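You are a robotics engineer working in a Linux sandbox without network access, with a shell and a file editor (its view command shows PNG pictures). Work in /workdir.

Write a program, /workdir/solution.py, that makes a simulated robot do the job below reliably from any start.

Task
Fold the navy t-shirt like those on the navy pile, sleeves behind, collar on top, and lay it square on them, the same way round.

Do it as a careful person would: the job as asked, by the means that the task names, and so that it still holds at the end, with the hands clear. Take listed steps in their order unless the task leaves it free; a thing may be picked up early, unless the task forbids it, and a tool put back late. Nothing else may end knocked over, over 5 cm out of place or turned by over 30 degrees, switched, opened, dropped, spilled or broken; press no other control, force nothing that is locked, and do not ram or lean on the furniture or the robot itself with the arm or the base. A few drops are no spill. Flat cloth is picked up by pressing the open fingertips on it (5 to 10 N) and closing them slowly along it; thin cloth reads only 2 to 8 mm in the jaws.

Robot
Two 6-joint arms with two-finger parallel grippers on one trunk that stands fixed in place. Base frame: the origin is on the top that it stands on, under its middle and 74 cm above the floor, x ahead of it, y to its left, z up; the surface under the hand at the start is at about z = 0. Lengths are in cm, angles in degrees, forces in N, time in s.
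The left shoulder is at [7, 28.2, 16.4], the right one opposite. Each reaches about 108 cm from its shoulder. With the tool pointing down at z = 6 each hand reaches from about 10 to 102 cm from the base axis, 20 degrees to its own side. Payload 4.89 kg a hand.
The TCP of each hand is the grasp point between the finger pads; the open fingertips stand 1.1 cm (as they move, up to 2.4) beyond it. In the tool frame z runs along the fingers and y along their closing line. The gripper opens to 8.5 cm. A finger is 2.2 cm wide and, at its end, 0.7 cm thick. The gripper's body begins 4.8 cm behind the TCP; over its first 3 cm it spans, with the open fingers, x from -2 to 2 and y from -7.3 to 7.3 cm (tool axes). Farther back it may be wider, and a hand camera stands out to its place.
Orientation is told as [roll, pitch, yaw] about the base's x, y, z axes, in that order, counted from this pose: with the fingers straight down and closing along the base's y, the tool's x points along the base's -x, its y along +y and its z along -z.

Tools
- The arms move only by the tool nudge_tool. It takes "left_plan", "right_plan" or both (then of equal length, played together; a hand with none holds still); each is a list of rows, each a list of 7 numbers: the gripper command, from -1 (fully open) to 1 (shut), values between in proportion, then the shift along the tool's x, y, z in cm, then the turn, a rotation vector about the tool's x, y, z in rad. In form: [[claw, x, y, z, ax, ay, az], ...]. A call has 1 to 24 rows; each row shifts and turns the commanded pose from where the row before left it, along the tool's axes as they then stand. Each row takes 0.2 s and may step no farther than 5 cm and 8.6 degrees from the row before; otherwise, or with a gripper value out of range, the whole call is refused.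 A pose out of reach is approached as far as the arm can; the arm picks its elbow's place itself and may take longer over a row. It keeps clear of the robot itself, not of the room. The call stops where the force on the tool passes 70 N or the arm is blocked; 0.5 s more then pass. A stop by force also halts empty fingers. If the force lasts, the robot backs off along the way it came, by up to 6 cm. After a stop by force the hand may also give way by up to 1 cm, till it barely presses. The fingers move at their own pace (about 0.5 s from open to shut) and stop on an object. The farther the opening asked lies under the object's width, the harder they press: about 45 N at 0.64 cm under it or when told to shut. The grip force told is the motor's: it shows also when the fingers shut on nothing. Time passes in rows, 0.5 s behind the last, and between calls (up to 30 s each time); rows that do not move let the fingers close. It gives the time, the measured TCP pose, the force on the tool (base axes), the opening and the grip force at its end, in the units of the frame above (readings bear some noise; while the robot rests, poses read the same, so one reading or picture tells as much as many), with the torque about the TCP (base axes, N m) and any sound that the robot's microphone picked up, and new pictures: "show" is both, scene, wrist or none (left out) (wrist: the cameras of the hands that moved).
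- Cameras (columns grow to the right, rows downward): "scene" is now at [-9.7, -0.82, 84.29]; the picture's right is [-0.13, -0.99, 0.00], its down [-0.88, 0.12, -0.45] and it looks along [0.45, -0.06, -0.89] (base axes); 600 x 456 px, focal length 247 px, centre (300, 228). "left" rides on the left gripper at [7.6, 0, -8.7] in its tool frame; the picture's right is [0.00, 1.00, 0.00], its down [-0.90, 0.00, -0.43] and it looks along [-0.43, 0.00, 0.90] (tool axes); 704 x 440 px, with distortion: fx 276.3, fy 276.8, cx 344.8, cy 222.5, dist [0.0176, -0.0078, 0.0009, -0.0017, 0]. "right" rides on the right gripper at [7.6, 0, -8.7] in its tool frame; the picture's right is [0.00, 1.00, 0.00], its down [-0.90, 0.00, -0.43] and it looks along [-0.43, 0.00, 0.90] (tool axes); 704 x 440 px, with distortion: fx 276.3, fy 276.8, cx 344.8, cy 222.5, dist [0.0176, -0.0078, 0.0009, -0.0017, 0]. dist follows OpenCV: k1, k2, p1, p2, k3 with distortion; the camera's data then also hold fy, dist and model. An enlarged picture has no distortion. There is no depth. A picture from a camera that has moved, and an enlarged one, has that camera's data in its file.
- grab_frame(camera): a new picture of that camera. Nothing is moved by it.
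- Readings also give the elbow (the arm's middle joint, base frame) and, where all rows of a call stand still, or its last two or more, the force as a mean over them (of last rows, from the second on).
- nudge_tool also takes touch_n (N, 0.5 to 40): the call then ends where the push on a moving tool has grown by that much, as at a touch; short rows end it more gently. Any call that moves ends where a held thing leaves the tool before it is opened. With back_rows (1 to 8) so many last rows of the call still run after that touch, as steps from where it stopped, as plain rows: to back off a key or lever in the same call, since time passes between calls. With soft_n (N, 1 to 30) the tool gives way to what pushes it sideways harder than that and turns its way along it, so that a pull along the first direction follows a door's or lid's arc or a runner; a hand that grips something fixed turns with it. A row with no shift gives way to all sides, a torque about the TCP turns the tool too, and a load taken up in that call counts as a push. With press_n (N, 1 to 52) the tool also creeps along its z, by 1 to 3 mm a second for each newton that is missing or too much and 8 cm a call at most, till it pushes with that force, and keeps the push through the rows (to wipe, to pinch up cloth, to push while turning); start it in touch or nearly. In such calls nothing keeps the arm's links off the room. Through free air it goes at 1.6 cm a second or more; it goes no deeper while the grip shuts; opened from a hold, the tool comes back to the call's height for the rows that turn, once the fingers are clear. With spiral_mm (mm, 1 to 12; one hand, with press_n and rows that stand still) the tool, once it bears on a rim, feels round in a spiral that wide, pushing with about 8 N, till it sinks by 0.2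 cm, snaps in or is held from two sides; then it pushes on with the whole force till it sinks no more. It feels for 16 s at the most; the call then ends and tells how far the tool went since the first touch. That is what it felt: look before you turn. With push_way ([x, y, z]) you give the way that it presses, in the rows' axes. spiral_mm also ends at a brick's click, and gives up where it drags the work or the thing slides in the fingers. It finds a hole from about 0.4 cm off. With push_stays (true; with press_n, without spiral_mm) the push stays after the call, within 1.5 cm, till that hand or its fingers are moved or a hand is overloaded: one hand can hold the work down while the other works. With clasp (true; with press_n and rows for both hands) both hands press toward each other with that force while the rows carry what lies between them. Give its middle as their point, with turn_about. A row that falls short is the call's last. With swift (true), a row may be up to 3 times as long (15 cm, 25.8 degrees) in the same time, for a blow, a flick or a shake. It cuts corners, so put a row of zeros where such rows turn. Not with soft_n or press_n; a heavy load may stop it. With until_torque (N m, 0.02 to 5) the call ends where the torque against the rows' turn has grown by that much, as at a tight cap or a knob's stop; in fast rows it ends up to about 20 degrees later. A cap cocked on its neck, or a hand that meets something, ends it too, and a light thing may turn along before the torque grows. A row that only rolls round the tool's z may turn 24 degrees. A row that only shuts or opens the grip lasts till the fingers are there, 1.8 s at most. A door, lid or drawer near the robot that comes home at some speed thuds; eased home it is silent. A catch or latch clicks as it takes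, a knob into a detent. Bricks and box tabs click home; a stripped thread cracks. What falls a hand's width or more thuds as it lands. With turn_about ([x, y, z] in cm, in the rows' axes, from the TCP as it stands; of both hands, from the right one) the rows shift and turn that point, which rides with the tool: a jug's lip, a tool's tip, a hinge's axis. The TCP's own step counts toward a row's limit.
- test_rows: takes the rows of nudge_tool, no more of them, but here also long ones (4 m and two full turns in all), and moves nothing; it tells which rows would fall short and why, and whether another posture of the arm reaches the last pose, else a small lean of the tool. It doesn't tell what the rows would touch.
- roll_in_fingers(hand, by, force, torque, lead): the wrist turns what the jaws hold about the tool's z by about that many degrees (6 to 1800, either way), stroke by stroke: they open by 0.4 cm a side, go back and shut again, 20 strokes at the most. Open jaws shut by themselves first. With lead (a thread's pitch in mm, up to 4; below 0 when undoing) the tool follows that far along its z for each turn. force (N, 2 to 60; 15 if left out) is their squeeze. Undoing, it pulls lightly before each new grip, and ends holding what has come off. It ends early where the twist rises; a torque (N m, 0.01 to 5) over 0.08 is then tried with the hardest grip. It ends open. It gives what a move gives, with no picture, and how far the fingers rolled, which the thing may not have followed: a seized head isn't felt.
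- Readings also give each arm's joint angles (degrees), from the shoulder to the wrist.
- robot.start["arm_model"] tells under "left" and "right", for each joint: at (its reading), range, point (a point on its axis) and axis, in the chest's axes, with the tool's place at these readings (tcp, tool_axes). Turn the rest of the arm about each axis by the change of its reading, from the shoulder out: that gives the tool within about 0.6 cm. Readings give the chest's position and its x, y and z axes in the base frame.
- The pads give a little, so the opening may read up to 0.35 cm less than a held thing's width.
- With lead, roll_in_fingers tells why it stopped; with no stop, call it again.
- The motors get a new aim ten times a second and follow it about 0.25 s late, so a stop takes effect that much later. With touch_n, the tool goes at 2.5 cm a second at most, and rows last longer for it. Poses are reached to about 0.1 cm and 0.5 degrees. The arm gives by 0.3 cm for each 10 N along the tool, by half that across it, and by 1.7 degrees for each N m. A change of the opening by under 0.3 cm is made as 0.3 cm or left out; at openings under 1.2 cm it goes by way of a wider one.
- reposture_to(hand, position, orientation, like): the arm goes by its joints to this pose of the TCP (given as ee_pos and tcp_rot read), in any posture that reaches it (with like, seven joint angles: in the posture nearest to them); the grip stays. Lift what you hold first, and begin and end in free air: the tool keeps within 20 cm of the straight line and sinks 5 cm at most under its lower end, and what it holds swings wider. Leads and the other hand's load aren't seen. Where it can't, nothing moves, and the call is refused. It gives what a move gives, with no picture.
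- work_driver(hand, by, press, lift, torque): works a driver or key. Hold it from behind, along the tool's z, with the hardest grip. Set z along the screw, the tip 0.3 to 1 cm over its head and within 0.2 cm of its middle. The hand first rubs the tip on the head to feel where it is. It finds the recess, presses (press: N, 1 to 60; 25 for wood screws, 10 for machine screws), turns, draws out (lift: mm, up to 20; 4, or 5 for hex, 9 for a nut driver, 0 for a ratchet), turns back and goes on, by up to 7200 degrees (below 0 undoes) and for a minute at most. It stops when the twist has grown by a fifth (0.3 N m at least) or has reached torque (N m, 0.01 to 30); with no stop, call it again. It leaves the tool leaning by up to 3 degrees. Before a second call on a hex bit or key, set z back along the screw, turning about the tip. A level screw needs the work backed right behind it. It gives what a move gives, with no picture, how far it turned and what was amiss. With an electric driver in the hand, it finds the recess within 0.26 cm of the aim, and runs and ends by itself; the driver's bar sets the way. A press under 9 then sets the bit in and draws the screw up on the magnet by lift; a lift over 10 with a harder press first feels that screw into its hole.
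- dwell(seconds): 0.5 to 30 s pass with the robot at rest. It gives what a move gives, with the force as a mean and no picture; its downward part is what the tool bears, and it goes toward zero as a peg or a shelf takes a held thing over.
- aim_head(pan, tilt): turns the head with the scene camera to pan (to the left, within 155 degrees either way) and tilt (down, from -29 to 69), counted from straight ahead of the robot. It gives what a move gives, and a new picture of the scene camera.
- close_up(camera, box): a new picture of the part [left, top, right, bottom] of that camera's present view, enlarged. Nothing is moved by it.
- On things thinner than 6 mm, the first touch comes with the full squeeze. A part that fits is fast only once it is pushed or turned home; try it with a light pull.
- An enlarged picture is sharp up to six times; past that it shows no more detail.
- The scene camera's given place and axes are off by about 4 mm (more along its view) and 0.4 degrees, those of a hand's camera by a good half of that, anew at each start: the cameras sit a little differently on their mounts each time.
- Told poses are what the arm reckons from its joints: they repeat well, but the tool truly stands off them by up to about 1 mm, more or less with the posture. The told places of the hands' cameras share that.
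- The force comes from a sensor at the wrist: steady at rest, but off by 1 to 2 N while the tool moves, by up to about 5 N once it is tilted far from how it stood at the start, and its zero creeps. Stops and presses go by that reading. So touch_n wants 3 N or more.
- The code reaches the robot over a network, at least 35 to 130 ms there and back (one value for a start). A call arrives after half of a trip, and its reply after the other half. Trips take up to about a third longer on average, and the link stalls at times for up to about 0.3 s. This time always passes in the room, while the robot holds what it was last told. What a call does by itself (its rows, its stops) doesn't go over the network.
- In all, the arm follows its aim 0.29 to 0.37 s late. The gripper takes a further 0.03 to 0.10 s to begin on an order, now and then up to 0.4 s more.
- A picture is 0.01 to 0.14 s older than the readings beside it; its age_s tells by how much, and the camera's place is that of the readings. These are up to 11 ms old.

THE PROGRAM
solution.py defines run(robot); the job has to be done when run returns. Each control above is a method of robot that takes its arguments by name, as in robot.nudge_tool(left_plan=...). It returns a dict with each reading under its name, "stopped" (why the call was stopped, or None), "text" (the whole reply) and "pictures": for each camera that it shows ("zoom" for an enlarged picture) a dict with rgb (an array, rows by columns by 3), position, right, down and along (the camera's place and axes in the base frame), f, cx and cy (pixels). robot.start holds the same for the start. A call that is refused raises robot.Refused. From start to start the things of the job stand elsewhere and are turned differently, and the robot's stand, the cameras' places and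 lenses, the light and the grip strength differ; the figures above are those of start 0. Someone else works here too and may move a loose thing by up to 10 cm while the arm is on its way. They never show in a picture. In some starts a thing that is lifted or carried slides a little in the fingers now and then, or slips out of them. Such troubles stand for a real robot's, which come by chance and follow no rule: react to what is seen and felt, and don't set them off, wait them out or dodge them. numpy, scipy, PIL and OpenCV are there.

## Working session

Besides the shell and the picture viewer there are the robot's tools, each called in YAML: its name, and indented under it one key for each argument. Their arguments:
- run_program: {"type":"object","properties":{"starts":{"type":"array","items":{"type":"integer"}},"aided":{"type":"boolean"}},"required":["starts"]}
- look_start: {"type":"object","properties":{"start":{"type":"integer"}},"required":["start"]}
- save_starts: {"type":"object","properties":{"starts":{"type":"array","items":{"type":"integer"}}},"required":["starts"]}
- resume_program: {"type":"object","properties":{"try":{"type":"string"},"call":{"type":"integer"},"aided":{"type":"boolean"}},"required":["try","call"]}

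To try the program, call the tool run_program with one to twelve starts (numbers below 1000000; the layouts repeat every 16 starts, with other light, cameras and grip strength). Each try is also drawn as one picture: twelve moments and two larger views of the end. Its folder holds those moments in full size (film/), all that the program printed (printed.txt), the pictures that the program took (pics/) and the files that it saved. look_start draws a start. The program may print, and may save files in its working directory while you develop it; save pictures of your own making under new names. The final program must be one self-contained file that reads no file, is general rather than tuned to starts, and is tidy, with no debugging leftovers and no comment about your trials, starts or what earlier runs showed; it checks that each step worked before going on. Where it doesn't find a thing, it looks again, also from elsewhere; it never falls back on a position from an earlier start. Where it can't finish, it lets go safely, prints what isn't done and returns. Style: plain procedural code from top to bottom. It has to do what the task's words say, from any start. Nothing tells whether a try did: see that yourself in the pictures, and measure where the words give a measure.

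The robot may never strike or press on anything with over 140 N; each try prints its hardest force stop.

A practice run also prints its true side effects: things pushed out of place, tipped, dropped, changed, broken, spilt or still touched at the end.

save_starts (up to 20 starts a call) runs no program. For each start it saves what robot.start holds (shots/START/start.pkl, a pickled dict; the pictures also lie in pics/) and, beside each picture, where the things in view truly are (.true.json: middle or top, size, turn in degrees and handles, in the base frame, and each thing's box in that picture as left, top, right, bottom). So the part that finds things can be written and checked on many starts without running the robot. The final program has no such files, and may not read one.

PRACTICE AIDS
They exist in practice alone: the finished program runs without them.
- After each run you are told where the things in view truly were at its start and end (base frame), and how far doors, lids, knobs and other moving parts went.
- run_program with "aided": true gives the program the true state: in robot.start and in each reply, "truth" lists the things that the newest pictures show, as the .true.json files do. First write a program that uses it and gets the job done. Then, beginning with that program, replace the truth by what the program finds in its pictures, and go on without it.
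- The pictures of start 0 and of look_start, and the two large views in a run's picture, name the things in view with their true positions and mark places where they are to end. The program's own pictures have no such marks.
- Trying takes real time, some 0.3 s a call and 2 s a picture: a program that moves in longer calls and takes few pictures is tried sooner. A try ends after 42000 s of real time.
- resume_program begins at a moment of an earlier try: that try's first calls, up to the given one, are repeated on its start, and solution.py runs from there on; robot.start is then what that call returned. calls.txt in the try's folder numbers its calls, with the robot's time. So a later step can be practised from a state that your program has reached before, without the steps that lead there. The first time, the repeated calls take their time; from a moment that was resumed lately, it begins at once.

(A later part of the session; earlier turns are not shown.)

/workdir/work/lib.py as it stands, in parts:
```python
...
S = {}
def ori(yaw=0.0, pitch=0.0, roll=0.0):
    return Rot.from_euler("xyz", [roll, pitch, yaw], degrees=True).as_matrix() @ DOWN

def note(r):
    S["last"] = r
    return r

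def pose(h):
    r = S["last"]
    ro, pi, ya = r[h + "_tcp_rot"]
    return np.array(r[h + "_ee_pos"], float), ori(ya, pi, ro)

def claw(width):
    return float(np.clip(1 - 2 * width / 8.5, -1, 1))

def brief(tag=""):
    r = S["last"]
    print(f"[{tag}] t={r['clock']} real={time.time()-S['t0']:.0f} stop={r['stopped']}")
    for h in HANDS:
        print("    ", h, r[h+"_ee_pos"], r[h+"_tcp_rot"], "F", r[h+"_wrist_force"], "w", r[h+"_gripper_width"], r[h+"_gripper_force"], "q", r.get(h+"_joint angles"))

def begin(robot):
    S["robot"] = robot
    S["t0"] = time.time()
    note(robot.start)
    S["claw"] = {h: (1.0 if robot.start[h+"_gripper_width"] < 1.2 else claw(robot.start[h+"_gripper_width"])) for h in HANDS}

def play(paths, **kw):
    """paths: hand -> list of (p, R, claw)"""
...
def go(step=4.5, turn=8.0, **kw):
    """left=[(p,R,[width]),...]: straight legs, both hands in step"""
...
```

```bash
cd /workdir; ls -R runs; cat runs/002_start0/calls.txt | cut -c1-250; grep -A2 '^\[' runs/002_start0/printed.txt | cut -c1-300; grep -i -B1 -A3 'stopped in' runs/002_start0/printed.txt | cut -c1-300; grep zoom -i runs/002_start0/printed.txt | cut -c1-600
```

```text
runs:
002_start0

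runs/002_start0:
calls.txt
film
film.png
pics
printed.txt
solution.py

runs/002_start0/film:
00_0s.png
01_0s.png
02_2s.png
03_2s.png
04_5s.png
05_5s.png
06_18s.png
07_18s.png
08_20s.png
09_20s.png
10_20s.png
11_20s.png

runs/002_start0/pics:
000_left.json
000_left.png
000_right.json
000_right.png
000_scene.json
000_scene.png
001_left.json
001_left.png
001_right.json
001_right.png
001_scene.json
001_scene.png
002_zoom.json
002_zoom.png
003_left.json
003_left.png
003_right.json
003_right.png
003_scene.json
003_scene.png
007_left.json
007_left.png
007_right.json
007_right.png
007_scene.json
007_scene.png
008_left.json
008_left.png
008_right.json
008_right.png
008_scene.json
008_scene.png
009_zoom.json
009_zoom.png
1 2.1 s nudge_tool
2 2.2 s close_up
3 4.9 s nudge_tool
4 6.0 s nudge_tool
5 7.8 s nudge_tool
6 9.8 s nudge_tool
7 18.4 s nudge_tool
8 19.7 s nudge_tool
9 19.9 s close_up
[{'name': 'navy t-shirt', 'centre': [38.1, 2.0, 0.2], 'corners': [[49.6, 27.2, 0.3], [15.0, 18.6, 0.2], [15.0, -14.7, 0.2], [49.6, -23.2, 0.3]], 'top_z': 0.8, 'own_corners': [[15.0, -14.7, 0.2], [15.0, 18.6, 0.2], [49.6, 27.2, 0.3], [49.6, -23.2, 0.3]], 'lies_open': 1.0, 'neck': [58.4, 2.0, 0.2]}, {
[over pile] t=2.1 real=7 stop=None
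     left [49.95, 30.04, 29.99] [0.0, -0.1, 0.0] F [-0.3, 0.6, -0.7] w 8.51 0.1 q [-1.9, -7.4, 0.0, 103.8, 96.5, 90.0, -1.9]
     right [39.94, -34.96, 24.97] [0.1, -0.1, 0.0] F [-0.1, 0.1, 0.1] w 8.51 0.0 q [-11.1, -23.3, 0.0, 122.5, 99.3, 89.8, -11.1]
--
[above] t=4.9 real=15 stop=None
     left [17.99, 15.04, 12.03] [0.0, -0.1, 0.1] F [0.4, 0.9, -0.3] w 4.0 0.1 q [39.0, -25.5, 0.0, 143.7, 118.3, 90.0, 39.1]
     right [45.97, -18.02, 11.98] [-0.1, 0.1, 0.0] F [0.2, 0.1, 0.7] w 4.07 0.1 q [14.3, 3.6, 0.0, 121.6, 125.1, 90.1, 14.3]
[near] t=6.0 real=17 stop=None
     left [18.04, 14.96, 3.54] [0.0, 0.1, 0.1] F [0.7, 0.8, -0.2] w 4.0 0.0 q [39.1, -11.5, 0.0, 152.1, 140.5, 90.0, 39.1]
     right [45.99, -18.12, 3.5] [-0.1, 0.2, 0.0] F [-0.4, 0.2, 0.4] w 4.07 0.0 q [14.2, 13.0, 0.0, 127.1, 139.9, 90.0, 14.2]
[touch] t=7.8 real=68 stop=stopped in row 6 (right hand): the force on the tool changed by as much as was asked; the commanded pose now lies on the row's line, as far along as the tool got
     left [18.03, 14.97, 3.53] [-0.1, 0.0, 0.1] F [0.7, 0.4, 0.0] w 4.0 0.0 q [39.0, -11.6, 0.0, 152.2, 140.6, 89.9, 39.1]
     right [46.04, -18.01, 2.51] [-0.1, 0.1, 0.0] F [-1.2, -0.6, 3.6] w 4.07 0.0 q [14.3, 14.4, 0.0, 127.5, 141.7, 90.1, 14.3]
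--
[touch] t=9.8 real=158 stop=stopped in row 6 (left hand): the force on the tool changed by as much as was asked; the commanded pose now lies on the row's line, as far along as the tool got
     left [18.05, 14.93, 2.51] [-0.1, 0.0, 0.1] F [0.2, 0.8, 1.6] w 4.0 0.1 q [39.0, -9.1, 0.0, 153.0, 143.9, 89.9, 39.1]
     right [46.03, -18.01, 2.55] [-0.1, 0.1, 0.0] F [-1.3, -0.1, 2.0] w 4.07 0.2 q [14.3, 14.3, 0.0, 127.5, 141.7, 90.0, 14.3]
--
[pinch] t=18.4 real=598 stop=None
     left [18.07, 14.93, 2.65] [-0.1, -0.2, 0.1] F [1.3, -1.9, 7.6] w 0.44 10.8 q [39.1, -9.4, 0.0, 152.9, 143.8, 90.0, 39.2]
     right [46.05, -17.98, 2.65] [0.1, -0.1, 0.0] F [-1.1, 0.2, 7.1] w 0.39 7.6 q [14.3, 14.1, 0.0, 127.6, 141.9, 89.9, 14.2]
--
[lift] t=19.7 real=662 stop=None
     left [17.98, 14.07, 6.72] [0.1, -0.1, 0.1] F [-0.2, 0.4, -0.6] w 0.44 10.2 q [40.8, -16.0, 0.0, 148.2, 132.2, 90.1, 40.8]
     right [46.02, -17.0, 6.73] [0.1, -0.2, 0.0] F [-0.8, 0.6, 0.1] w 0.39 6.8 q [15.5, 9.7, 0.0, 124.7, 134.5, 90.0, 15.5]
     right [45.99, -18.12, 3.5] [-0.1, 0.2, 0.0] F [-0.4, 0.2, 0.4] w 4.07 0.0 q [14.2, 13.0, 0.0, 127.1, 139.9, 90.0, 14.2]
[touch] t=7.8 real=68 stop=stopped in row 6 (right hand): the force on the tool changed by as much as was asked; the commanded pose now lies on the row's line, as far along as the tool got
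     left [18.03, 14.97, 3.53] [-0.1, 0.0, 0.1] F [0.7, 0.4, 0.0] w 4.0 0.0 q [39.0, -11.6, 0.0, 152.2, 140.6, 89.9, 39.1]
     right [46.04, -18.01, 2.51] [-0.1, 0.1, 0.0] F [-1.2, -0.6, 3.6] w 4.07 0.0 q [14.3, 14.4, 0.0, 127.5, 141.7, 90.1, 14.3]
clock: 7.8
--
head pan, tilt: [-7.5, 63.1]
stopped in row 6 (right hand): the force on the tool changed by as much as was asked; the commanded pose now lies on the row's line, as far along as the tool got
[touch] t=9.8 real=158 stop=stopped in row 6 (left hand): the force on the tool changed by as much as was asked; the commanded pose now lies on the row's line, as far along as the tool got
     left [18.05, 14.93, 2.51] [-0.1, 0.0, 0.1] F [0.2, 0.8, 1.6] w 4.0 0.1 q [39.0, -9.1, 0.0, 153.0, 143.9, 89.9, 39.1]
     right [46.03, -18.01, 2.55] [-0.1, 0.1, 0.0] F [-1.3, -0.1, 2.0] w 4.07 0.2 q [14.3, 14.3, 0.0, 127.5, 141.7, 90.0, 14.3]
clock: 9.8
--
head pan, tilt: [-7.5, 63.1]
stopped in row 6 (left hand): the force on the tool changed by as much as was asked; the commanded pose now lies on the row's line, as far along as the tool got
[pinch] t=18.4 real=598 stop=None
     left [18.07, 14.93, 2.65] [-0.1, -0.2, 0.1] F [1.3, -1.9, 7.6] w 0.44 10.8 q [39.1, -9.4, 0.0, 152.9, 143.8, 90.0, 39.2]
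     right [46.05, -17.98, 2.65] [0.1, -0.1, 0.0] F [-1.1, 0.2, 7.1] w 0.39 7.6 q [14.3, 14.1, 0.0, 127.6, 141.9, 89.9, 14.2]
```

View /workdir/runs/002_start0/film.png

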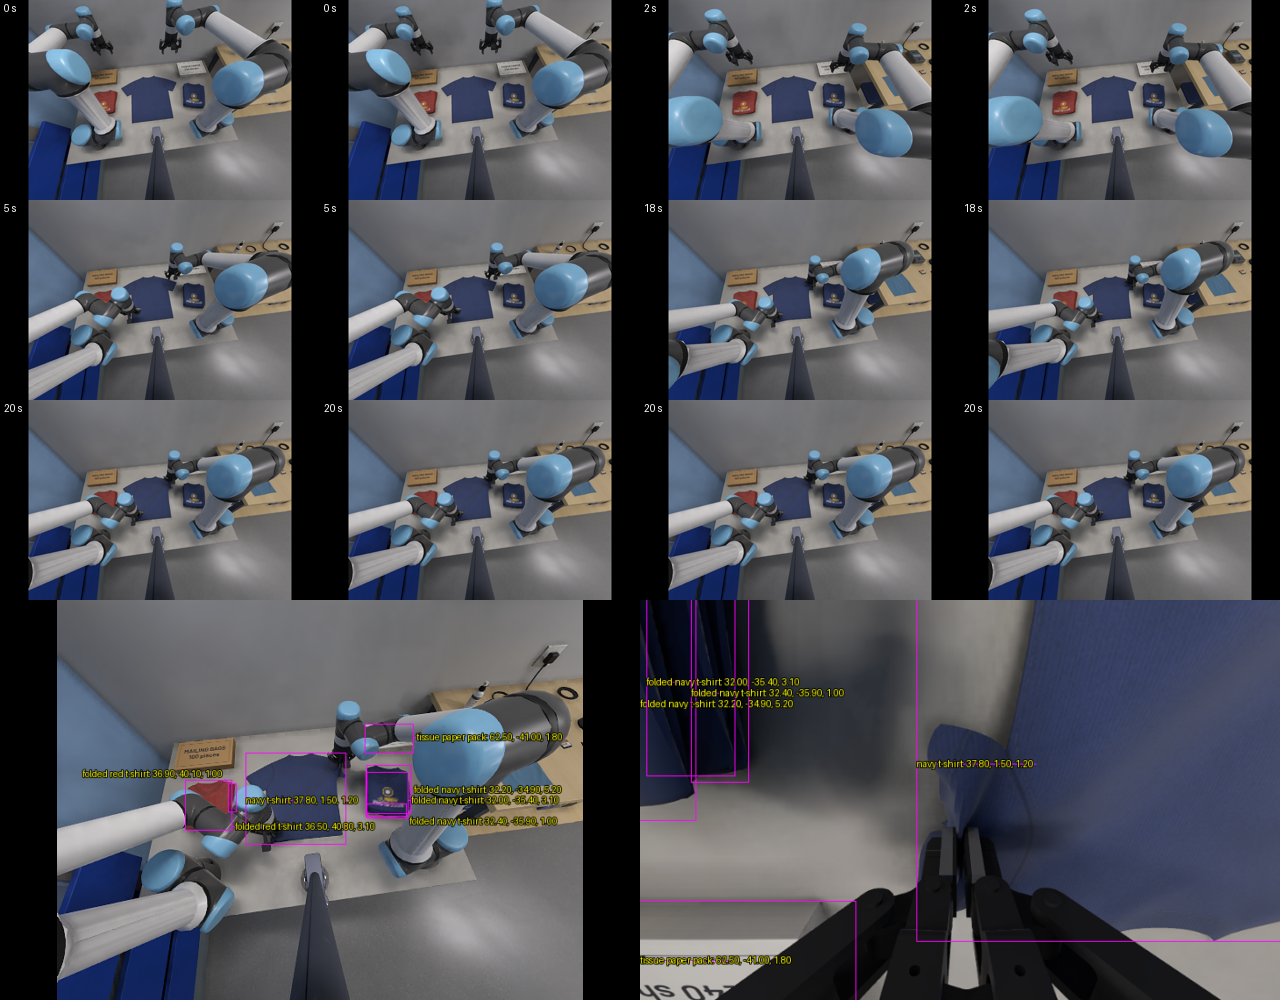

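```bash
cd /workdir; cat > work/cat.py <<'E'
import sys,cv2,numpy as np
out=sys.argv[1]; cols=int(sys.argv[2]); W=int(sys.argv[3]); fs=sys.argv[4:]
ims=[]
for f in fs:
    im=cv2.imread(f); h,w=im.shape[:2]
    im=cv2.resize(im,(W,int(h*W/w)),interpolation=cv2.INTER_AREA if W<w else cv2.INTER_CUBIC)
    im=(255*(im/255.)**0.75).astype(np.uint8)
    cv2.putText(im,f.split('/')[-1][:-4],(5,18),0,0.6,(0,255,255),2); ims.append(im)
rows=[]
for i in range(0,len(ims),cols):
    r=ims[i:i+cols]; H=max(x.shape[0] for x in r)
    r=[np.pad(x,((0,H-x.shape[0]),(0,0),(0,0))) for x in r]+[np.zeros((H,W,3),np.uint8)]*(cols-len(r))
    rows.append(np.hstack(r))
cv2.imwrite(out,np.vstack(rows))
E
P=runs/002_start0/pics; python3 work/cat.py work/v.png 2 704 $P/001_right.png $P/002_zoom.png $P/007_left.png $P/007_right.png $P/008_left.png $P/009_zoom.png; cat $P/002_zoom.json; python3 -c "
import cv2;print(cv2.imread('$P/002_zoom.png').shape)"
```

```text
{"position": [-9.71, -0.82, 84.29], "right": [-0.1302, -0.9915, 0.0], "down": [-0.8845, 0.1162, -0.4518], "along": [0.448, -0.0588, -0.8921], "f": 644.5, "cx": 287.0, "cy": 235.8, "age_s": 0.05}(456, 600, 3)
```

View /workdir/work/v.png

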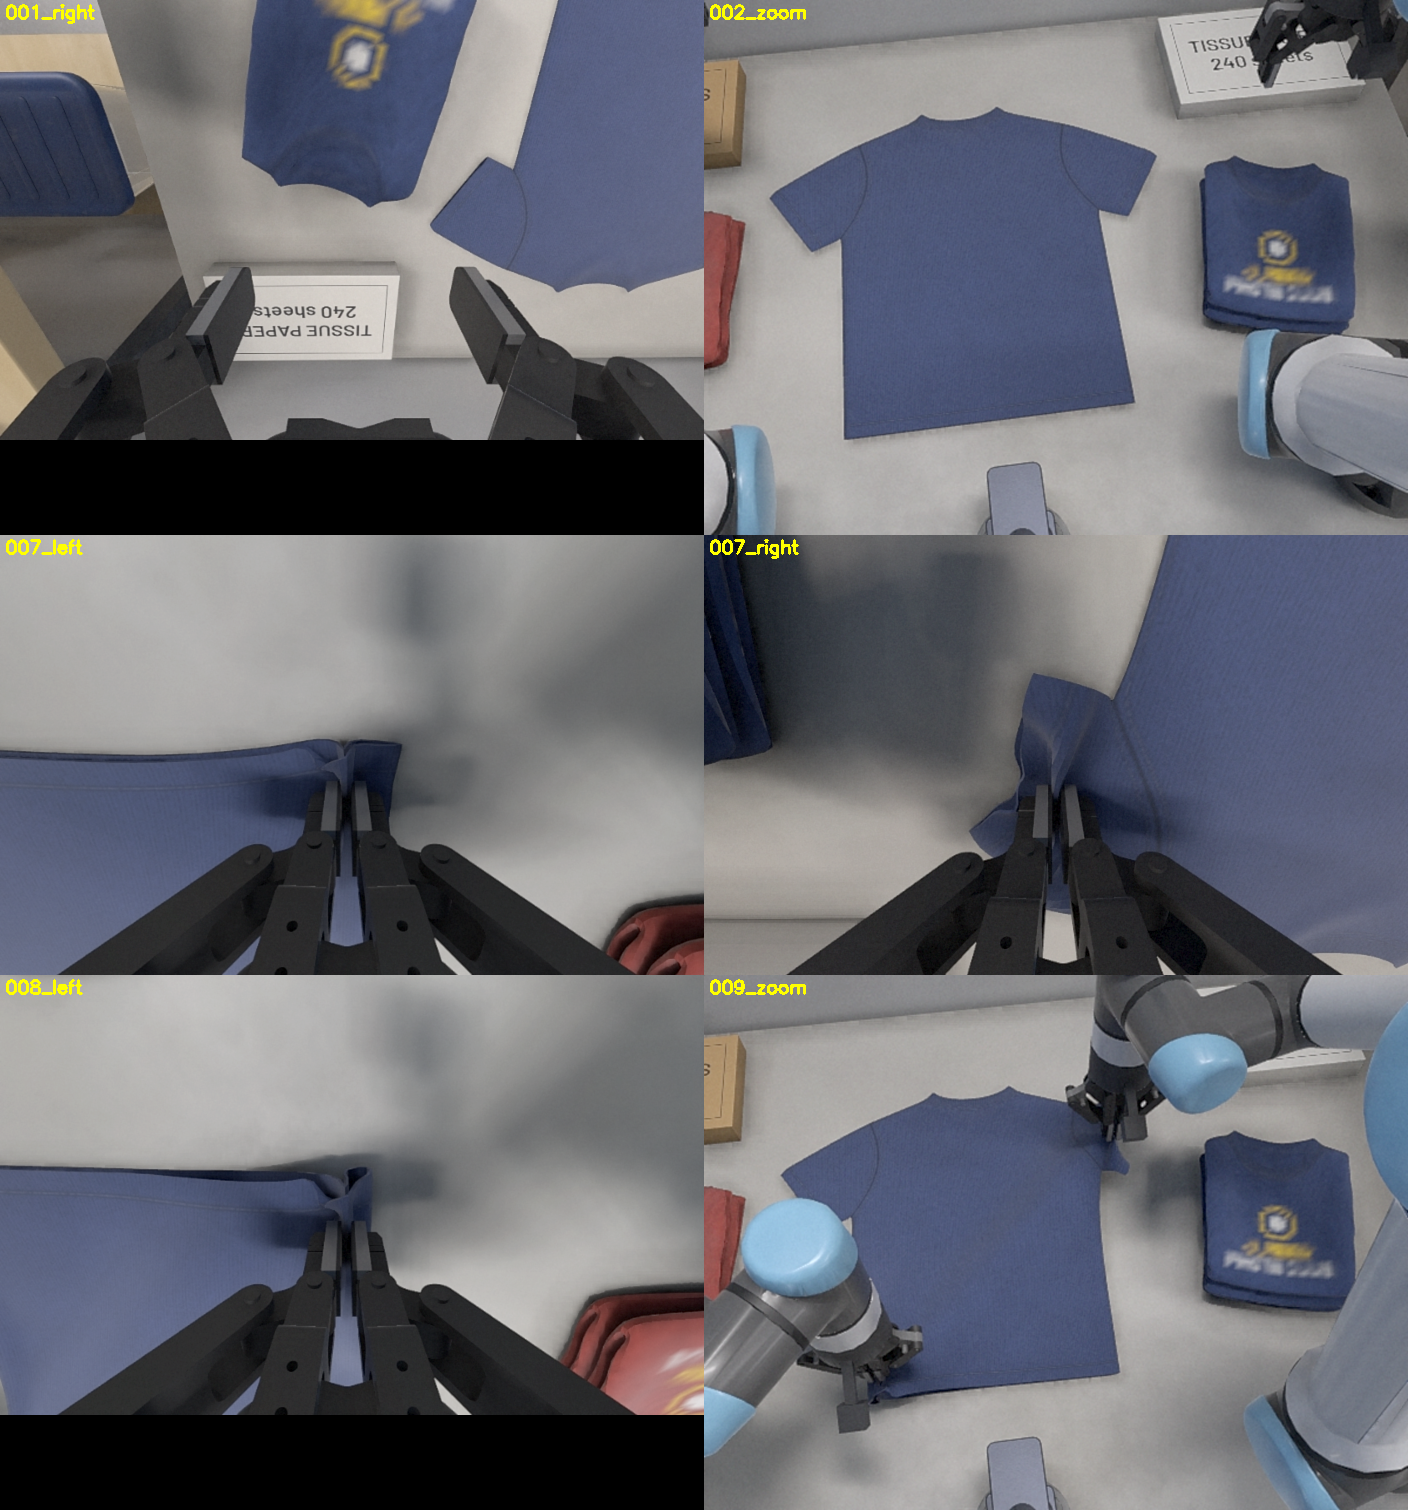

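```bash
cd /workdir; which gcc g++ cc clang tcc; python3 -c "import numba" ; python3 -c "import mujoco"; ls $(python3 -c "import numpy,os;print(os.path.dirname(os.path.dirname(numpy.__file__)))"); cat >> work/lib.py <<'E'

def test(**legs):
    args = {}
    for h, v in legs.items():
        p, R = pose(h)
        rows = []
        for w in v:
            q, Q = np.array(w[0], float), w[1]
            c = claw(w[2]) if len(w) > 2 else claw(4)
            rows.append([c] + [float(x) for x in R.T @ (q - p)] + [float(x) for x in Rot.from_matrix(R.T @ Q).as_rotvec()])
            p, R = q, Q
        args[h + "_plan"] = rows
    try:
        return S["robot"].test_rows(**args)
    except S["robot"].Refused as e:
        return {"text": "REFUSED " + str(e)}
E
cat > work/e2.py <<'E'
def run(robot):
    begin(robot)
    go(right=[([45,-20,20], ori(0))], left=[([45,20,20],ori(0))])
    r = test(left=[([30,20,15],ori(0)),([17.5,26.5,2.5],ori(0))], right=[([49,-5,15],ori(0)),([49,35,2.5],ori(0))])
    print(r)
    for y0,hx in ((12,15),(7,10),(7,15),(2,15)):
        H=np.array([hx+2.5,y0+14.5,2.5]); SL=np.array([hx+34,y0+23,2.5]); up=np.array([0,0,10])
        for name,o in (("down",ori(0)),("y90",ori(90)),("y-90",ori(-90)),("pitch20",ori(0,20)),("pitch35",ori(0,35)),("y-90 roll25",Rot.from_euler("x",25,degrees=True).as_matrix()@ori(-90)),("y90 roll25",Rot.from_euler("x",25,degrees=True).as_matrix()@ori(90))):
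            r = test(left=[([30,15,15],o),(H+up,o),(H,o)], right=[([55,-5,15],ori(0)),(SL+up,ori(0)),(SL,ori(0))])
            print(y0,hx,"L hem",name, r["text"][:400].replace("\n"," | "))
        for name,o in (("down",ori(0)),("y90",ori(90)),("pitch20",ori(0,20)),("y90 roll25",Rot.from_euler("x",25,degrees=True).as_matrix()@ori(90))):
            r = test(right=[([25,-5,15],o),(H+up,o),(H,o)], left=[([55,35,15],ori(0)),(SL+up,ori(0)),(SL,ori(0))])
            print(y0,hx,"R hem",name, r["text"][:400].replace("\n"," | "))
    brief("end")
E
cat work/lib.py work/e2.py > solution.py
```

```text
OpenGL
PIL
__pycache__
absl
absl_py-2.2.2.dist-info
etils
etils-1.12.0.dist-info
fsspec
fsspec-2024.12.0.dist-info
glfw
glfw-2.10.0.dist-info
importlib_resources
importlib_resources-6.4.4.dist-info
mujoco
mujoco-3.10.0.dist-info
mujoco.libs
numpy
numpy-2.3.5.dist-info
numpy.libs
pillow-12.3.0.dist-info
pillow.libs
pyopengl-3.1.10.dist-info
scipy
scipy-1.16.1.dist-info
scipy.libs
typing_extensions-4.15.0.dist-info
typing_extensions.py
zipp
zipp-3.21.0.dist-info
which: no gcc in (/usr/local/sbin:/usr/local/bin:/usr/sbin:/usr/bin:/sbin:/bin)
which: no g++ in (/usr/local/sbin:/usr/local/bin:/usr/sbin:/usr/bin:/sbin:/bin)
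which: no cc in (/usr/local/sbin:/usr/local/bin:/usr/sbin:/usr/bin:/sbin:/bin)
which: no clang in (/usr/local/sbin:/usr/local/bin:/usr/sbin:/usr/bin:/sbin:/bin)
which: no tcc in (/usr/local/sbin:/usr/local/bin:/usr/sbin:/usr/bin:/sbin:/bin)
Traceback (most recent call last):
  File "<string>", line 1, in <module>
    import numba
ModuleNotFoundError: No module named 'numba'
```

run_program:
  starts: [1]
  aided: true

```text
start 1: the program ran to its end; ended at 7 s after 46 calls; force stops 0; side effects: none; picture: runs/003_start1/film.png
truly, at the start (base frame, cm): navy t-shirt middle [38.1, 12.0, 0.2], its own corners (two of the hem, then the upper outer ends) [[15.0, -4.7, 0.2], [15.0, 28.6, 0.2], [49.6, 37.2, 0.3], [49.6, -13.2, 0.3]], the middle of its top edge [58.4, 12.0, 0.2], 100% lying open; mailing bags pack middle [62.5, 55.0, 1.8], turned -90.0 degrees; folded red t-shirt middle [36.5, 50.8, 3.1], turned -89.0 degrees; folded red t-shirt middle [36.9, 50.1, 1.0], turned -91.0 degrees; tissue paper pack middle [62.5, -31.0, 1.8], turned -90.0 degrees; folded navy t-shirt middle [36.5, -28.4, 5.2], turned -96.0 degrees; folded navy t-shirt middle [36.3, -28.8, 3.1], turned -95.0 degrees; folded navy t-shirt middle [36.8, -29.6, 1.0], turned -98.0 degrees
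truly, at the end (base frame, cm): navy t-shirt middle [38.1, 12.0, 0.2], its own corners (two of the hem, then the upper outer ends) [[15.0, -4.7, 0.2], [15.0, 28.6, 0.2], [49.6, 37.2, 0.3], [49.6, -13.2, 0.3]], the middle of its top edge [58.4, 12.0, 0.2], 100% lying open; folded navy t-shirt middle [36.5, -28.4, 5.2], turned -96.0 degrees; folded navy t-shirt middle [36.3, -28.8, 3.1], turned -95.0 degrees; folded navy t-shirt middle [36.8, -29.6, 1.0], turned -98.0 degrees; tissue paper pack middle [62.5, -31.0, 1.8], turned -90.0 degrees; folded red t-shirt middle [36.5, 50.8, 3.1], turned -89.0 degrees; folded red t-shirt middle [36.9, 50.1, 1.0], turned -91.0 degrees; mailing bags pack middle [62.5, 55.0, 1.8], turned -90.0 degrees
d meet the robot's body; short by 2.1 cm and 0.0 degrees; no clear posture reaches the last pose from here; it does with the tool turned by [0.0, 15.0, 0.0] degrees about the base axes)
7 15 L hem pitch20 every row is in reach
7 15 L hem pitch35 right hand would fall short: row 2 (row 2: the arm would meet the other arm; short by 3.9 cm and 0.0 degrees; no clear posture reaches the last pose from here)
7 15 L hem y-90 roll25 every row is in reach
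7 15 L hem y90 roll25 every row is in reach
7 15 R hem down left hand would fall short: row 3 (row 3: the arm would meet the other arm; short by 6.4 cm and 0.0 degrees; another posture of the arm reaches the last pose) | right hand would fall short: row 2, 3 (row 2: the arm would meet the other arm; short by 2.9 cm and 0.0 degrees; no clear posture reaches the last pose from here; it does with the tool turned by [0.0, 15.0, 0.0] degrees about the base axes)
7 15 R hem y90 left hand would fall short: row 3 (row 3: the arm would meet the other arm; short by 7.6 cm and 0.0 degrees; another posture of the arm reaches the last pose) | right hand would fall short: row 2, 3 (row 2: the arm would meet the other arm; short by 1.7 cm and 0.0 degrees; another posture of the arm reaches the last pose)
7 15 R hem pitch20 left hand would fall short: row 3 (row 3: the arm would meet the other arm; short by 8.8 cm and 0.0 degrees; another posture of the arm reaches the last pose) | right hand would fall short: row 3 (row 3: the arm would meet the other arm; short by 9.9 cm and 0.0 degrees; another posture of the arm reaches the last pose)
7 15 R hem y90 roll25 every row is in reach
2 15 L hem down every row is in reach
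2 15 L hem y90 every row is in reach
2 15 L hem y-90 every row is in reach
2 15 L hem pitch20 every row is in reach
2 15 L hem pitch35 right hand would fall short: row 2, 3 (row 2: the arm would meet the other arm; short by 4.4 cm and 0.0 degrees; no clear posture reaches the last pose from here)
2 15 L hem y-90 roll25 every row is in reach
2 15 L hem y90 roll25 every row is in reach
2 15 R hem down every row is in reach
2 15 R hem y90 every row is in reach
2 15 R hem pitch20 every row is in reach
2 15 R hem y90 roll25 every row is in reach
[end] t=2.1 real=29 stop=None
     left [45.01, 19.91, 20.0] [0.2, 0.0, 0.2] F [-0.1, 0.0, 0.0] w 8.53 0.1 q [12.2, -4.9, 0.0, 116.6, 111.8, 90.2, 12.4]
     right [44.94, -20.02, 19.95] [0.2, -0.1, 0.0] F [0.0, 0.5, 0.1] w 8.53 0.0 q [11.9, -5.1, 0.0, 117.0, 112.0, 89.9, 11.9]
```

```bash
cd /workdir; cat runs/003*/printed.txt | cut -c1-700
```

```text
{'stopped': None, 'text': "left hand would fall short: row 2 (row 2: the arm would meet the robot's body; short by 5.4 cm and 0.0 degrees; no clear posture reaches the last pose from here; it does with the tool turned by [11.0, 11.0, 0.0] degrees about the base axes)", 'left hand would fall short': "row 2 (row 2: the arm would meet the robot's body; short by 5.4 cm and 0.0 degrees; no clear posture reaches the last pose from here; it does with the tool turned by [11.0, 11.0, 0.0] degrees about the base axes)", 'truth': [{'name': 'navy t-shirt', 'centre': [38.1, 12.0, 0.2], 'corners': [[49.6, 37.2, 0.3], [15.0, 28.6, 0.2], [15.0, -4.7, 0.2], [49.6, -13.2, 0.3]], 'top_z': 0.8, 'own_corners': [
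12 15 L hem down left hand would fall short: row 2, 3 (row 2: the arm would meet the robot's body; short by 1.8 cm and 0.0 degrees; no clear posture reaches the last pose from here; it does with the tool turned by [11.0, 11.0, 0.0] degrees about the base axes)
12 15 L hem y90 left hand would fall short: row 2, 3 (row 2: the arm would meet the robot's body; short by 2.2 cm and 0.0 degrees; no clear posture reaches the last pose from here; it does with the tool turned by [0.0, 15.0, 0.0] degrees about the base axes)
12 15 L hem y-90 left hand would fall short: row 2, 3 (row 2: the arm would meet the robot's body; short by 2.2 cm and 0.0 degrees; no clear posture reaches the last pose from here; it does with the tool turned by [0.0, 15.0, 0.0] degrees about the base axes)
12 15 L hem pitch20 left hand would fall short: row 3 (row 3: the arm would meet the robot's body; short by 7.1 cm and 0.0 degrees; no clear posture reaches the last pose from here; it does with the tool turned by [0.0, 15.0, 0.0] degrees about the base axes)
12 15 L hem pitch35 every row is in reach
12 15 L hem y-90 roll25 every row is in reach
12 15 L hem y90 roll25 every row is in reach
12 15 R hem down left hand would fall short: row 3 (row 3: the arm would meet the other arm; short by 5.8 cm and 0.0 degrees; another posture of the arm reaches the last pose) | right hand would fall short: row 2, 3 (row 2: the arm would meet the other arm; short by 8.0 cm and 0.0 degrees; no clear posture reaches the last pose from here; it does with the tool turned by [0.0, 30.0, 0.0] degrees about the base axes)
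12 15 R hem y90 left hand would fall short: row 3 (row 3: the arm would meet the other arm; short by 9.1 cm and 0.0 degrees; another posture of the arm reaches the last pose) | right hand would fall short: row 2, 3 (row 2: the arm would meet the other arm; short by 7.0 cm and 0.0 degrees; another posture of the arm reaches the last pose)
12 15 R hem pitch20 left hand would fall short: row 3 (row 3: the arm would meet the other arm; short by 9.2 cm and 0.0 degrees; another posture of the arm reaches the last pose) | right hand would fall short: row 2, 3 (row 2: the arm would meet the other arm; short by 5.5 cm and 0.0 degrees; another posture of the arm reaches the last pose)
12 15 R hem y90 roll25 left hand would fall short: row 3 (row 3: the arm would meet the other arm; short by 2.0 cm and 0.0 degrees; another posture of the arm reaches the last pose) | right hand would fall short: row 2, 3 (row 2: the arm would meet the other arm; short by 5.4 cm and 0.0 degrees; another posture of the arm reaches the last pose)
7 10 L hem down left hand would fall short: row 3 (row 3: the arm would meet the robot's body; short by 4.3 cm and 0.0 degrees; no clear posture reaches the last pose from here; it does with the tool turned by [11.0, 11.0, 0.0] degrees about the base axes)
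7 10 L hem y90 left hand would fall short: row 3 (row 3: the arm would meet the robot's body; short by 3.9 cm and 0.0 degrees; no clear posture reaches the last pose from here; it does with the tool turned by [0.0, -15.0, 0.0] degrees about the base axes)
7 10 L hem y-90 left hand would fall short: row 3 (row 3: the arm would meet the robot's body; short by 3.9 cm and 0.0 degrees; no clear posture reaches the last pose from here; it does with the tool turned by [0.0, 15.0, 0.0] degrees about the base axes)
7 10 L hem pitch20 every row is in reach
7 10 L hem pitch35 every row is in reach
7 10 L hem y-90 roll25 every row is in reach
7 10 L hem y90 roll25 every row is in reach
7 10 R hem down right hand would fall short: row 2, 3 (row 2: the arm would meet the other arm; short by 5.8 cm and 0.0 degrees; no clear posture reaches the last pose from here; it does with the tool turned by [11.0, 11.0, 0.0] degrees about the base axes)
7 10 R hem y90 left hand would fall short: row 3 (row 3: the arm would meet the other arm; short by 5.6 cm and 0.0 degrees; another posture of the arm reaches the last pose) | right hand would fall short: row 2, 3 (row 2: the arm would meet the other arm; short by 4.4 cm and 0.0 degrees; no clear posture reaches the last pose from here; it does with the tool turned by [11.0, 11.0, 0.0] degrees about the base axes)
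7 10 R hem pitch20 right hand would fall short: row 2, 3 (row 2: the arm would meet the other arm; short by 4.3 cm and 0.0 degrees; no clear posture reaches the last pose from here; it does with the tool turned by [0.0, 15.0, 0.0] degrees about the base axes)
7 10 R hem y90 roll25 left hand would fall short: row 3 (row 3: the arm would meet the other arm; short by 6.0 cm and 0.0 degrees; another posture of the arm reaches the last pose) | right hand would fall short: row 2, 3 (row 2: the arm would meet the other arm; short by 2.1 cm and 0.0 degrees; another posture of the arm reaches the last pose)
7 15 L hem down left hand would fall short: row 3 (row 3: the arm would meet the robot's body; short by 2.1 cm and 0.0 degrees; no clear posture reaches the last pose from here; it does with the tool turned by [0.0, 15.0, 0.0] degrees about the base axes)
7 15 L hem y90 left hand would fall short: row 3 (row 3: the arm would meet the robot's body; short by 2.1 cm and 0.0 degrees; no clear posture reaches the last pose from here; it does with the tool turned by [0.0, -15.0, 0.0] degrees about the base axes)
7 15 L hem y-90 left hand would fall short: row 3 (row 3: the arm would meet the robot's body; short by 2.1 cm and 0.0 degrees; no clear posture reaches the last pose from here; it does with the tool turned by [0.0, 15.0, 0.0] degrees about the base axes)
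7 15 L hem pitch20 every row is in reach
7 15 L hem pitch35 right hand would fall short: row 2 (row 2: the arm would meet the other arm; short by 3.9 cm and 0.0 degrees; no clear posture reaches the last pose from here)
7 15 L hem y-90 roll25 every row is in reach
7 15 L hem y90 roll25 every row is in reach
7 15 R hem down left hand would fall short: row 3 (row 3: the arm would meet the other arm; short by 6.4 cm and 0.0 degrees; another posture of the arm reaches the last pose) | right hand would fall short: row 2, 3 (row 2: the arm would meet the other arm; short by 2.9 cm and 0.0 degrees; no clear posture reaches the last pose from here; it does with the tool turned by [0.0, 15.0, 0.0] degrees about the base axes)
7 15 R hem y90 left hand would fall short: row 3 (row 3: the arm would meet the other arm; short by 7.6 cm and 0.0 degrees; another posture of the arm reaches the last pose) | right hand would fall short: row 2, 3 (row 2: the arm would meet the other arm; short by 1.7 cm and 0.0 degrees; another posture of the arm reaches the last pose)
7 15 R hem pitch20 left hand would fall short: row 3 (row 3: the arm would meet the other arm; short by 8.8 cm and 0.0 degrees; another posture of the arm reaches the last pose) | right hand would fall short: row 3 (row 3: the arm would meet the other arm; short by 9.9 cm and 0.0 degrees; another posture of the arm reaches the last pose)
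7 15 R hem y90 roll25 every row is in reach
2 15 L hem down every row is in reach
2 15 L hem y90 every row is in reach
2 15 L hem y-90 every row is in reach
2 15 L hem pitch20 every row is in reach
2 15 L hem pitch35 right hand would fall short: row 2, 3 (row 2: the arm would meet the other arm; short by 4.4 cm and 0.0 degrees; no clear posture reaches the last pose from here)
2 15 L hem y-90 roll25 every row is in reach
2 15 L hem y90 roll25 every row is in reach
2 15 R hem down every row is in reach
2 15 R hem y90 every row is in reach
2 15 R hem pitch20 every row is in reach
2 15 R hem y90 roll25 every row is in reach
[end] t=2.1 real=29 stop=None
     left [45.01, 19.91, 20.0] [0.2, 0.0, 0.2] F [-0.1, 0.0, 0.0] w 8.53 0.1 q [12.2, -4.9, 0.0, 116.6, 111.8, 90.2, 12.4]
     right [44.94, -20.02, 19.95] [0.2, -0.1, 0.0] F [0.0, 0.5, 0.1] w 8.53 0.0 q [11.9, -5.1, 0.0, 117.0, 112.0, 89.9, 11.9]
```

```bash
cd /workdir; cat > work/top.py <<'E'
import sys,json,cv2,numpy as np
def load(f):
    c=json.load(open(f[:-4]+'.json')); c['rgb']=cv2.imread(f)[:,:,::-1]; return c
def project(c,P):
    d=P-np.array(c['position']); z=d@np.array(c['along']); x=d@np.array(c['right'])/z; y=d@np.array(c['down'])/z
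    if 'dist' in c:
        k1,k2,p1,p2,k3=c['dist']; r=x*x+y*y; g=1+k1*r+k2*r*r+k3*r**3
        x,y=x*g+2*p1*x*y+p2*(r+2*x*x),y*g+p1*(r+2*y*y)+2*p2*x*y
        x=np.where(r>3,1e4,x)
    return np.where(z>0,c['cx']+c['f']*x,-1e4),c['cy']+c.get('fy',c['f'])*y
def top(c,x0,x1,y0,y1,z=0.4,s=10,grid=True):
    X,Y=np.meshgrid(x1-np.arange(int((x1-x0)*s))/s,y1-np.arange(int((y1-y0)*s))/s,indexing='ij')
    u,v=project(c,np.dstack([X,Y,np.full_like(X,z)]))
    im=cv2.remap(np.ascontiguousarray(c['rgb'][:,:,::-1]),(u-.5).astype('f4'),(v-.5).astype('f4'),cv2.INTER_LINEAR)
    im=(255*(im/255.)**0.7).astype(np.uint8)
    if grid:
        for x in range(int(np.ceil(x0/5))*5,int(x1)+1,5):
            cv2.putText(im,str(x),(0,int((x1-x)*s)+4),0,.4,(0,0,255),1)
            for y in range(int(np.ceil(y0/5))*5,int(y1)+1,5):
                cv2.circle(im,(int((y1-y)*s),int((x1-x)*s)),1,(0,255,255),-1)
        for y in range(int(np.ceil(y0/5))*5,int(y1)+1,5): cv2.putText(im,str(y),(int((y1-y)*s)-8,12),0,.4,(0,0,255),1)
    return im
if __name__=='__main__':
    x0,x1,y0,y1,z,s=map(float,sys.argv[1].split(',')); cols=int(sys.argv[2])
    ims=[]
    for f in sys.argv[3:]:
        im=top(load(f),x0,x1,y0,y1,z,s); cv2.putText(im,f.split('/')[1][:3]+' '+f.split('/')[-1][:-4],(25,im.shape[0]-8),0,.5,(0,255,0),2); ims.append(im)
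    ims+=[ims[0]*0]*(-len(ims)%cols)
    cv2.imwrite('work/v.png',np.vstack([np.hstack(ims[i:i+cols]) for i in range(0,len(ims),cols)]))
E
python3 work/top.py 10,65,-52,32,0.4,12 1 runs/002_start0/pics/002_zoom.png
```

```text
(no output)
```

View /workdir/work/v.png

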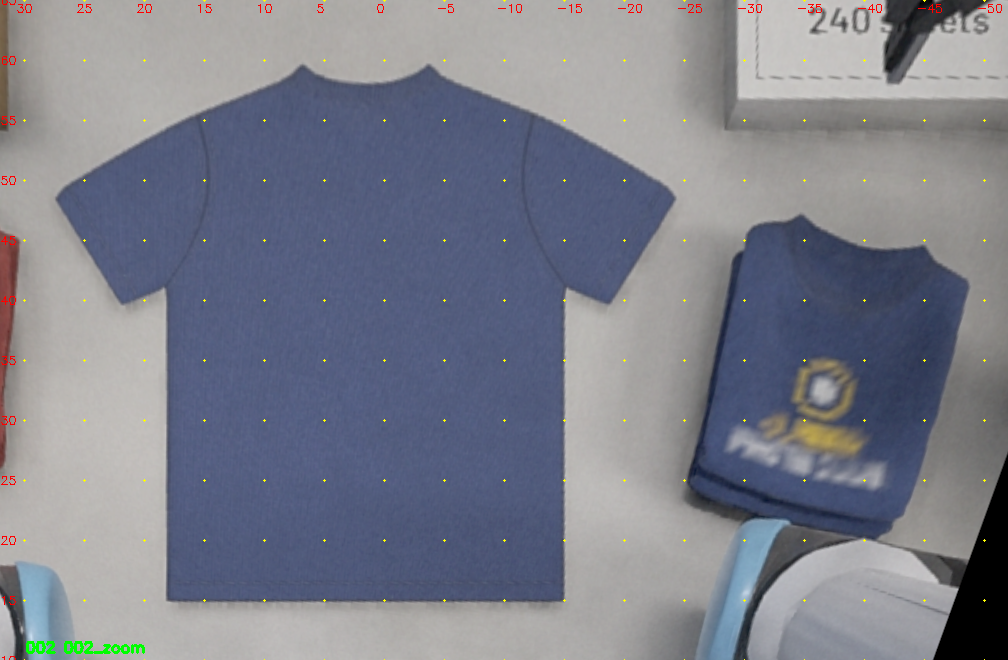

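```bash
cd /workdir; cat >> work/lib.py <<'E'

def RX(a): return Rot.from_euler("x", a, degrees=True).as_matrix()
def RY(a): return Rot.from_euler("y", a, degrees=True).as_matrix()
def RZ(a): return Rot.from_euler("z", a, degrees=True).as_matrix()
TIP = 2.35
def tcp(tip, R):
    return np.array(tip, float) - TIP * R[:, 2]

def truth():
    for t in S["last"].get("truth", []):
        if t["name"] == "navy t-shirt":
            print("   TRUE", t["centre"], t["own_corners"], t["neck"], "top", t["top_z"], t["lies_open"])
            return t

def zoom(x0=8, x1=64, y0=-30, y1=40):
    c = S["robot"].start["pictures"]["scene"] if "cam" not in S else S["cam"]
    P = np.array([[x, y, 0] for x in (x0, x1) for y in (y0, y1)], float) - c["position"]
    u = c["cx"] + c["f"] * (P @ c["right"]) / (P @ c["along"]); v = c["cy"] + c["f"] * (P @ c["down"]) / (P @ c["along"])
    return S["robot"].close_up(camera="scene", box=[int(max(0, u.min())), int(max(0, v.min())), int(min(600, u.max())), int(min(456, v.max()))])

def pinch(sweeps, w0, force=6.0, n=4, wait=2, **kw):
    """sweeps: hand -> base-frame vector that the TCP travels while the fingers close"""
    args = {}
    for h, s in sweeps.items():
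        p, R = pose(h)
        d = R.T @ np.array(s, float) / n
        w = w0[h] if isinstance(w0, dict) else w0
        rows = [[claw(w), 0, 0, 0, 0, 0, 0]] * wait
        for i in range(1, n + 1):
            wi = w * (1 - i / n)
            rows.append([claw(wi) if wi > 1.2 else 1.0, *map(float, d), 0, 0, 0])
        rows.append([1.0, 0, 0, 0, 0, 0, 0])
        args[h + "_plan"] = rows
        S["claw"][h] = 1.0
    return note(S["robot"].nudge_tool(**args, press_n=force, **kw))
E
cat > work/e3.py <<'E'
def run(robot):
    begin(robot)
    t = truth()
    hx = t["own_corners"][0][0]; y0 = t["neck"][1]
    var = {60: "A", 56: "B", 63: "C"}[int(robot.start["left_ee_pos"][0])]
    print("variant", var)
    s = 1; hem, slv = "left", "right"
    w0 = {"A": 3.5, "B": 3.0, "C": 2.5}[var]
    roll = {"A": 35, "B": 35, "C": 0}[var]
    F = 9.3
    P = lambda u, v, z: np.array([hx + u, y0 + s * v, z])
    if var in "AC":
        Rh0 = ori(0, 33); Rh1 = RX(s * roll) @ ori(0, 20)
        hu, hv = 2.4, 16.6 - 0.6 - w0 / 2
        hsw = np.array([0, -s * w0 / 2, 0]); hz = 0.35 + 1.1 * np.sin(np.radians(33))
        Rs0 = ori(0); Rs1 = RX(s * roll) @ ori(0, 10)
        su, sv = 33.3, 25.8 - 1.3 - w0 / 2
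        ssw = np.array([0, -s * w0 / 2, 0])
    else:
        Rh0 = RX(s * 25) @ ori(90); Rh1 = RX(s * 50) @ ori(90)
        hu, hv = 0.6 + w0 / 2, 16.6 - 0.5
        hsw = np.array([w0 / 2, 0, 0]); hz = 0.35 + 1.1 * np.sin(np.radians(25))
        ax = np.array([-0.526, s * 0.85, 0])
        Rs0 = ori(s * 31.7); Rs1 = RZ(-s * 31.7) @ RX(s * roll) @ ori(0)
        su, sv = 29.3 + 0.526 * (0.6 + w0 / 2), 23.05 - 0.85 * (0.6 + w0 / 2)
        ssw = -ax * w0 / 2
    H0, S0 = P(hu, hv, hz), P(su, sv, 0.35)
    H1, S1 = H0 + hsw, S0 + ssw
    def arc(A, R0, R1, n, zend, k=0.75):
        d = s * (A[1] - y0) - F
        rv = Rot.from_matrix(R0.T @ R1).as_rotvec()
        out = []
        for i in range(1, n + 1):
            f = i / n
            a = np.pi * f
            g = 0.5 * (1 - np.cos(a)) * 0.4 + 0.6 * f
            tip = np.array([A[0], A[1] - s * 2 * d * g, A[2] + (zend - A[2]) * f + k * d * np.sin(a) * (1 - 0.25 * f)])
            R = R0 @ Rot.from_rotvec(rv * f).as_matrix()
            out.append((tcp(tip, R), R, 1.0))
        return out
    n = 12
    ah, as_ = arc(H1, Rh0, Rh1, n, 2.0), arc(S1, Rs0, Rs1, n, 1.8)
    up = np.array([0, 0, 1.0])
    app = {hem: [([36, 22, 16], Rh0, w0), (tcp(H0 + 5 * up, Rh0), Rh0, w0), (tcp(H0 + 0.1 * up, Rh0), Rh0, w0)],
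           slv: [([58, 0, 18], Rs0, w0), (tcp(S0 + 5 * up, Rs0), Rs0, w0), (tcp(S0 + 0.0 * up, Rs0), Rs0, w0)]}
    r = test(**{hem: app[hem] + [x[:2] for x in ah], slv: app[slv] + [x[:2] for x in as_]})
    print(r["text"])
    if "every row" not in r["text"]:
        return
    go(**app, show="wrist"); brief("down")
    pinch({hem: hsw, slv: ssw}, w0, show="wrist"); brief("pinch"); truth()
    play({hem: ah[:6], slv: as_[:6]}, show="both"); brief("mid"); truth()
    play({hem: ah[6:], slv: as_[6:]}, show="both"); brief("over"); truth()
    zoom()
    out = {}
    for h, a in ((hem, ah), (slv, as_)):
        p, R, _ = a[-1]
        out[h] = [(p + 0.3 * up, R, 2.5), (p + [0, -s * 0.7, 0.6], R, 2.5), (p + [0, -s * 2.5, 1.2], R, 2.5), (p + [0, -s * 5, 4], R, 2.5)]
    out[hem].append(([30, y0 + 8, 16], ori(0), 3)); out[slv].append(([52, y0 - 12, 16], ori(0), 3))
    go(**out, show="both"); brief("away"); truth()
    zoom()
E
cat work/lib.py work/e3.py > solution.py
```

```text
(no output)
```

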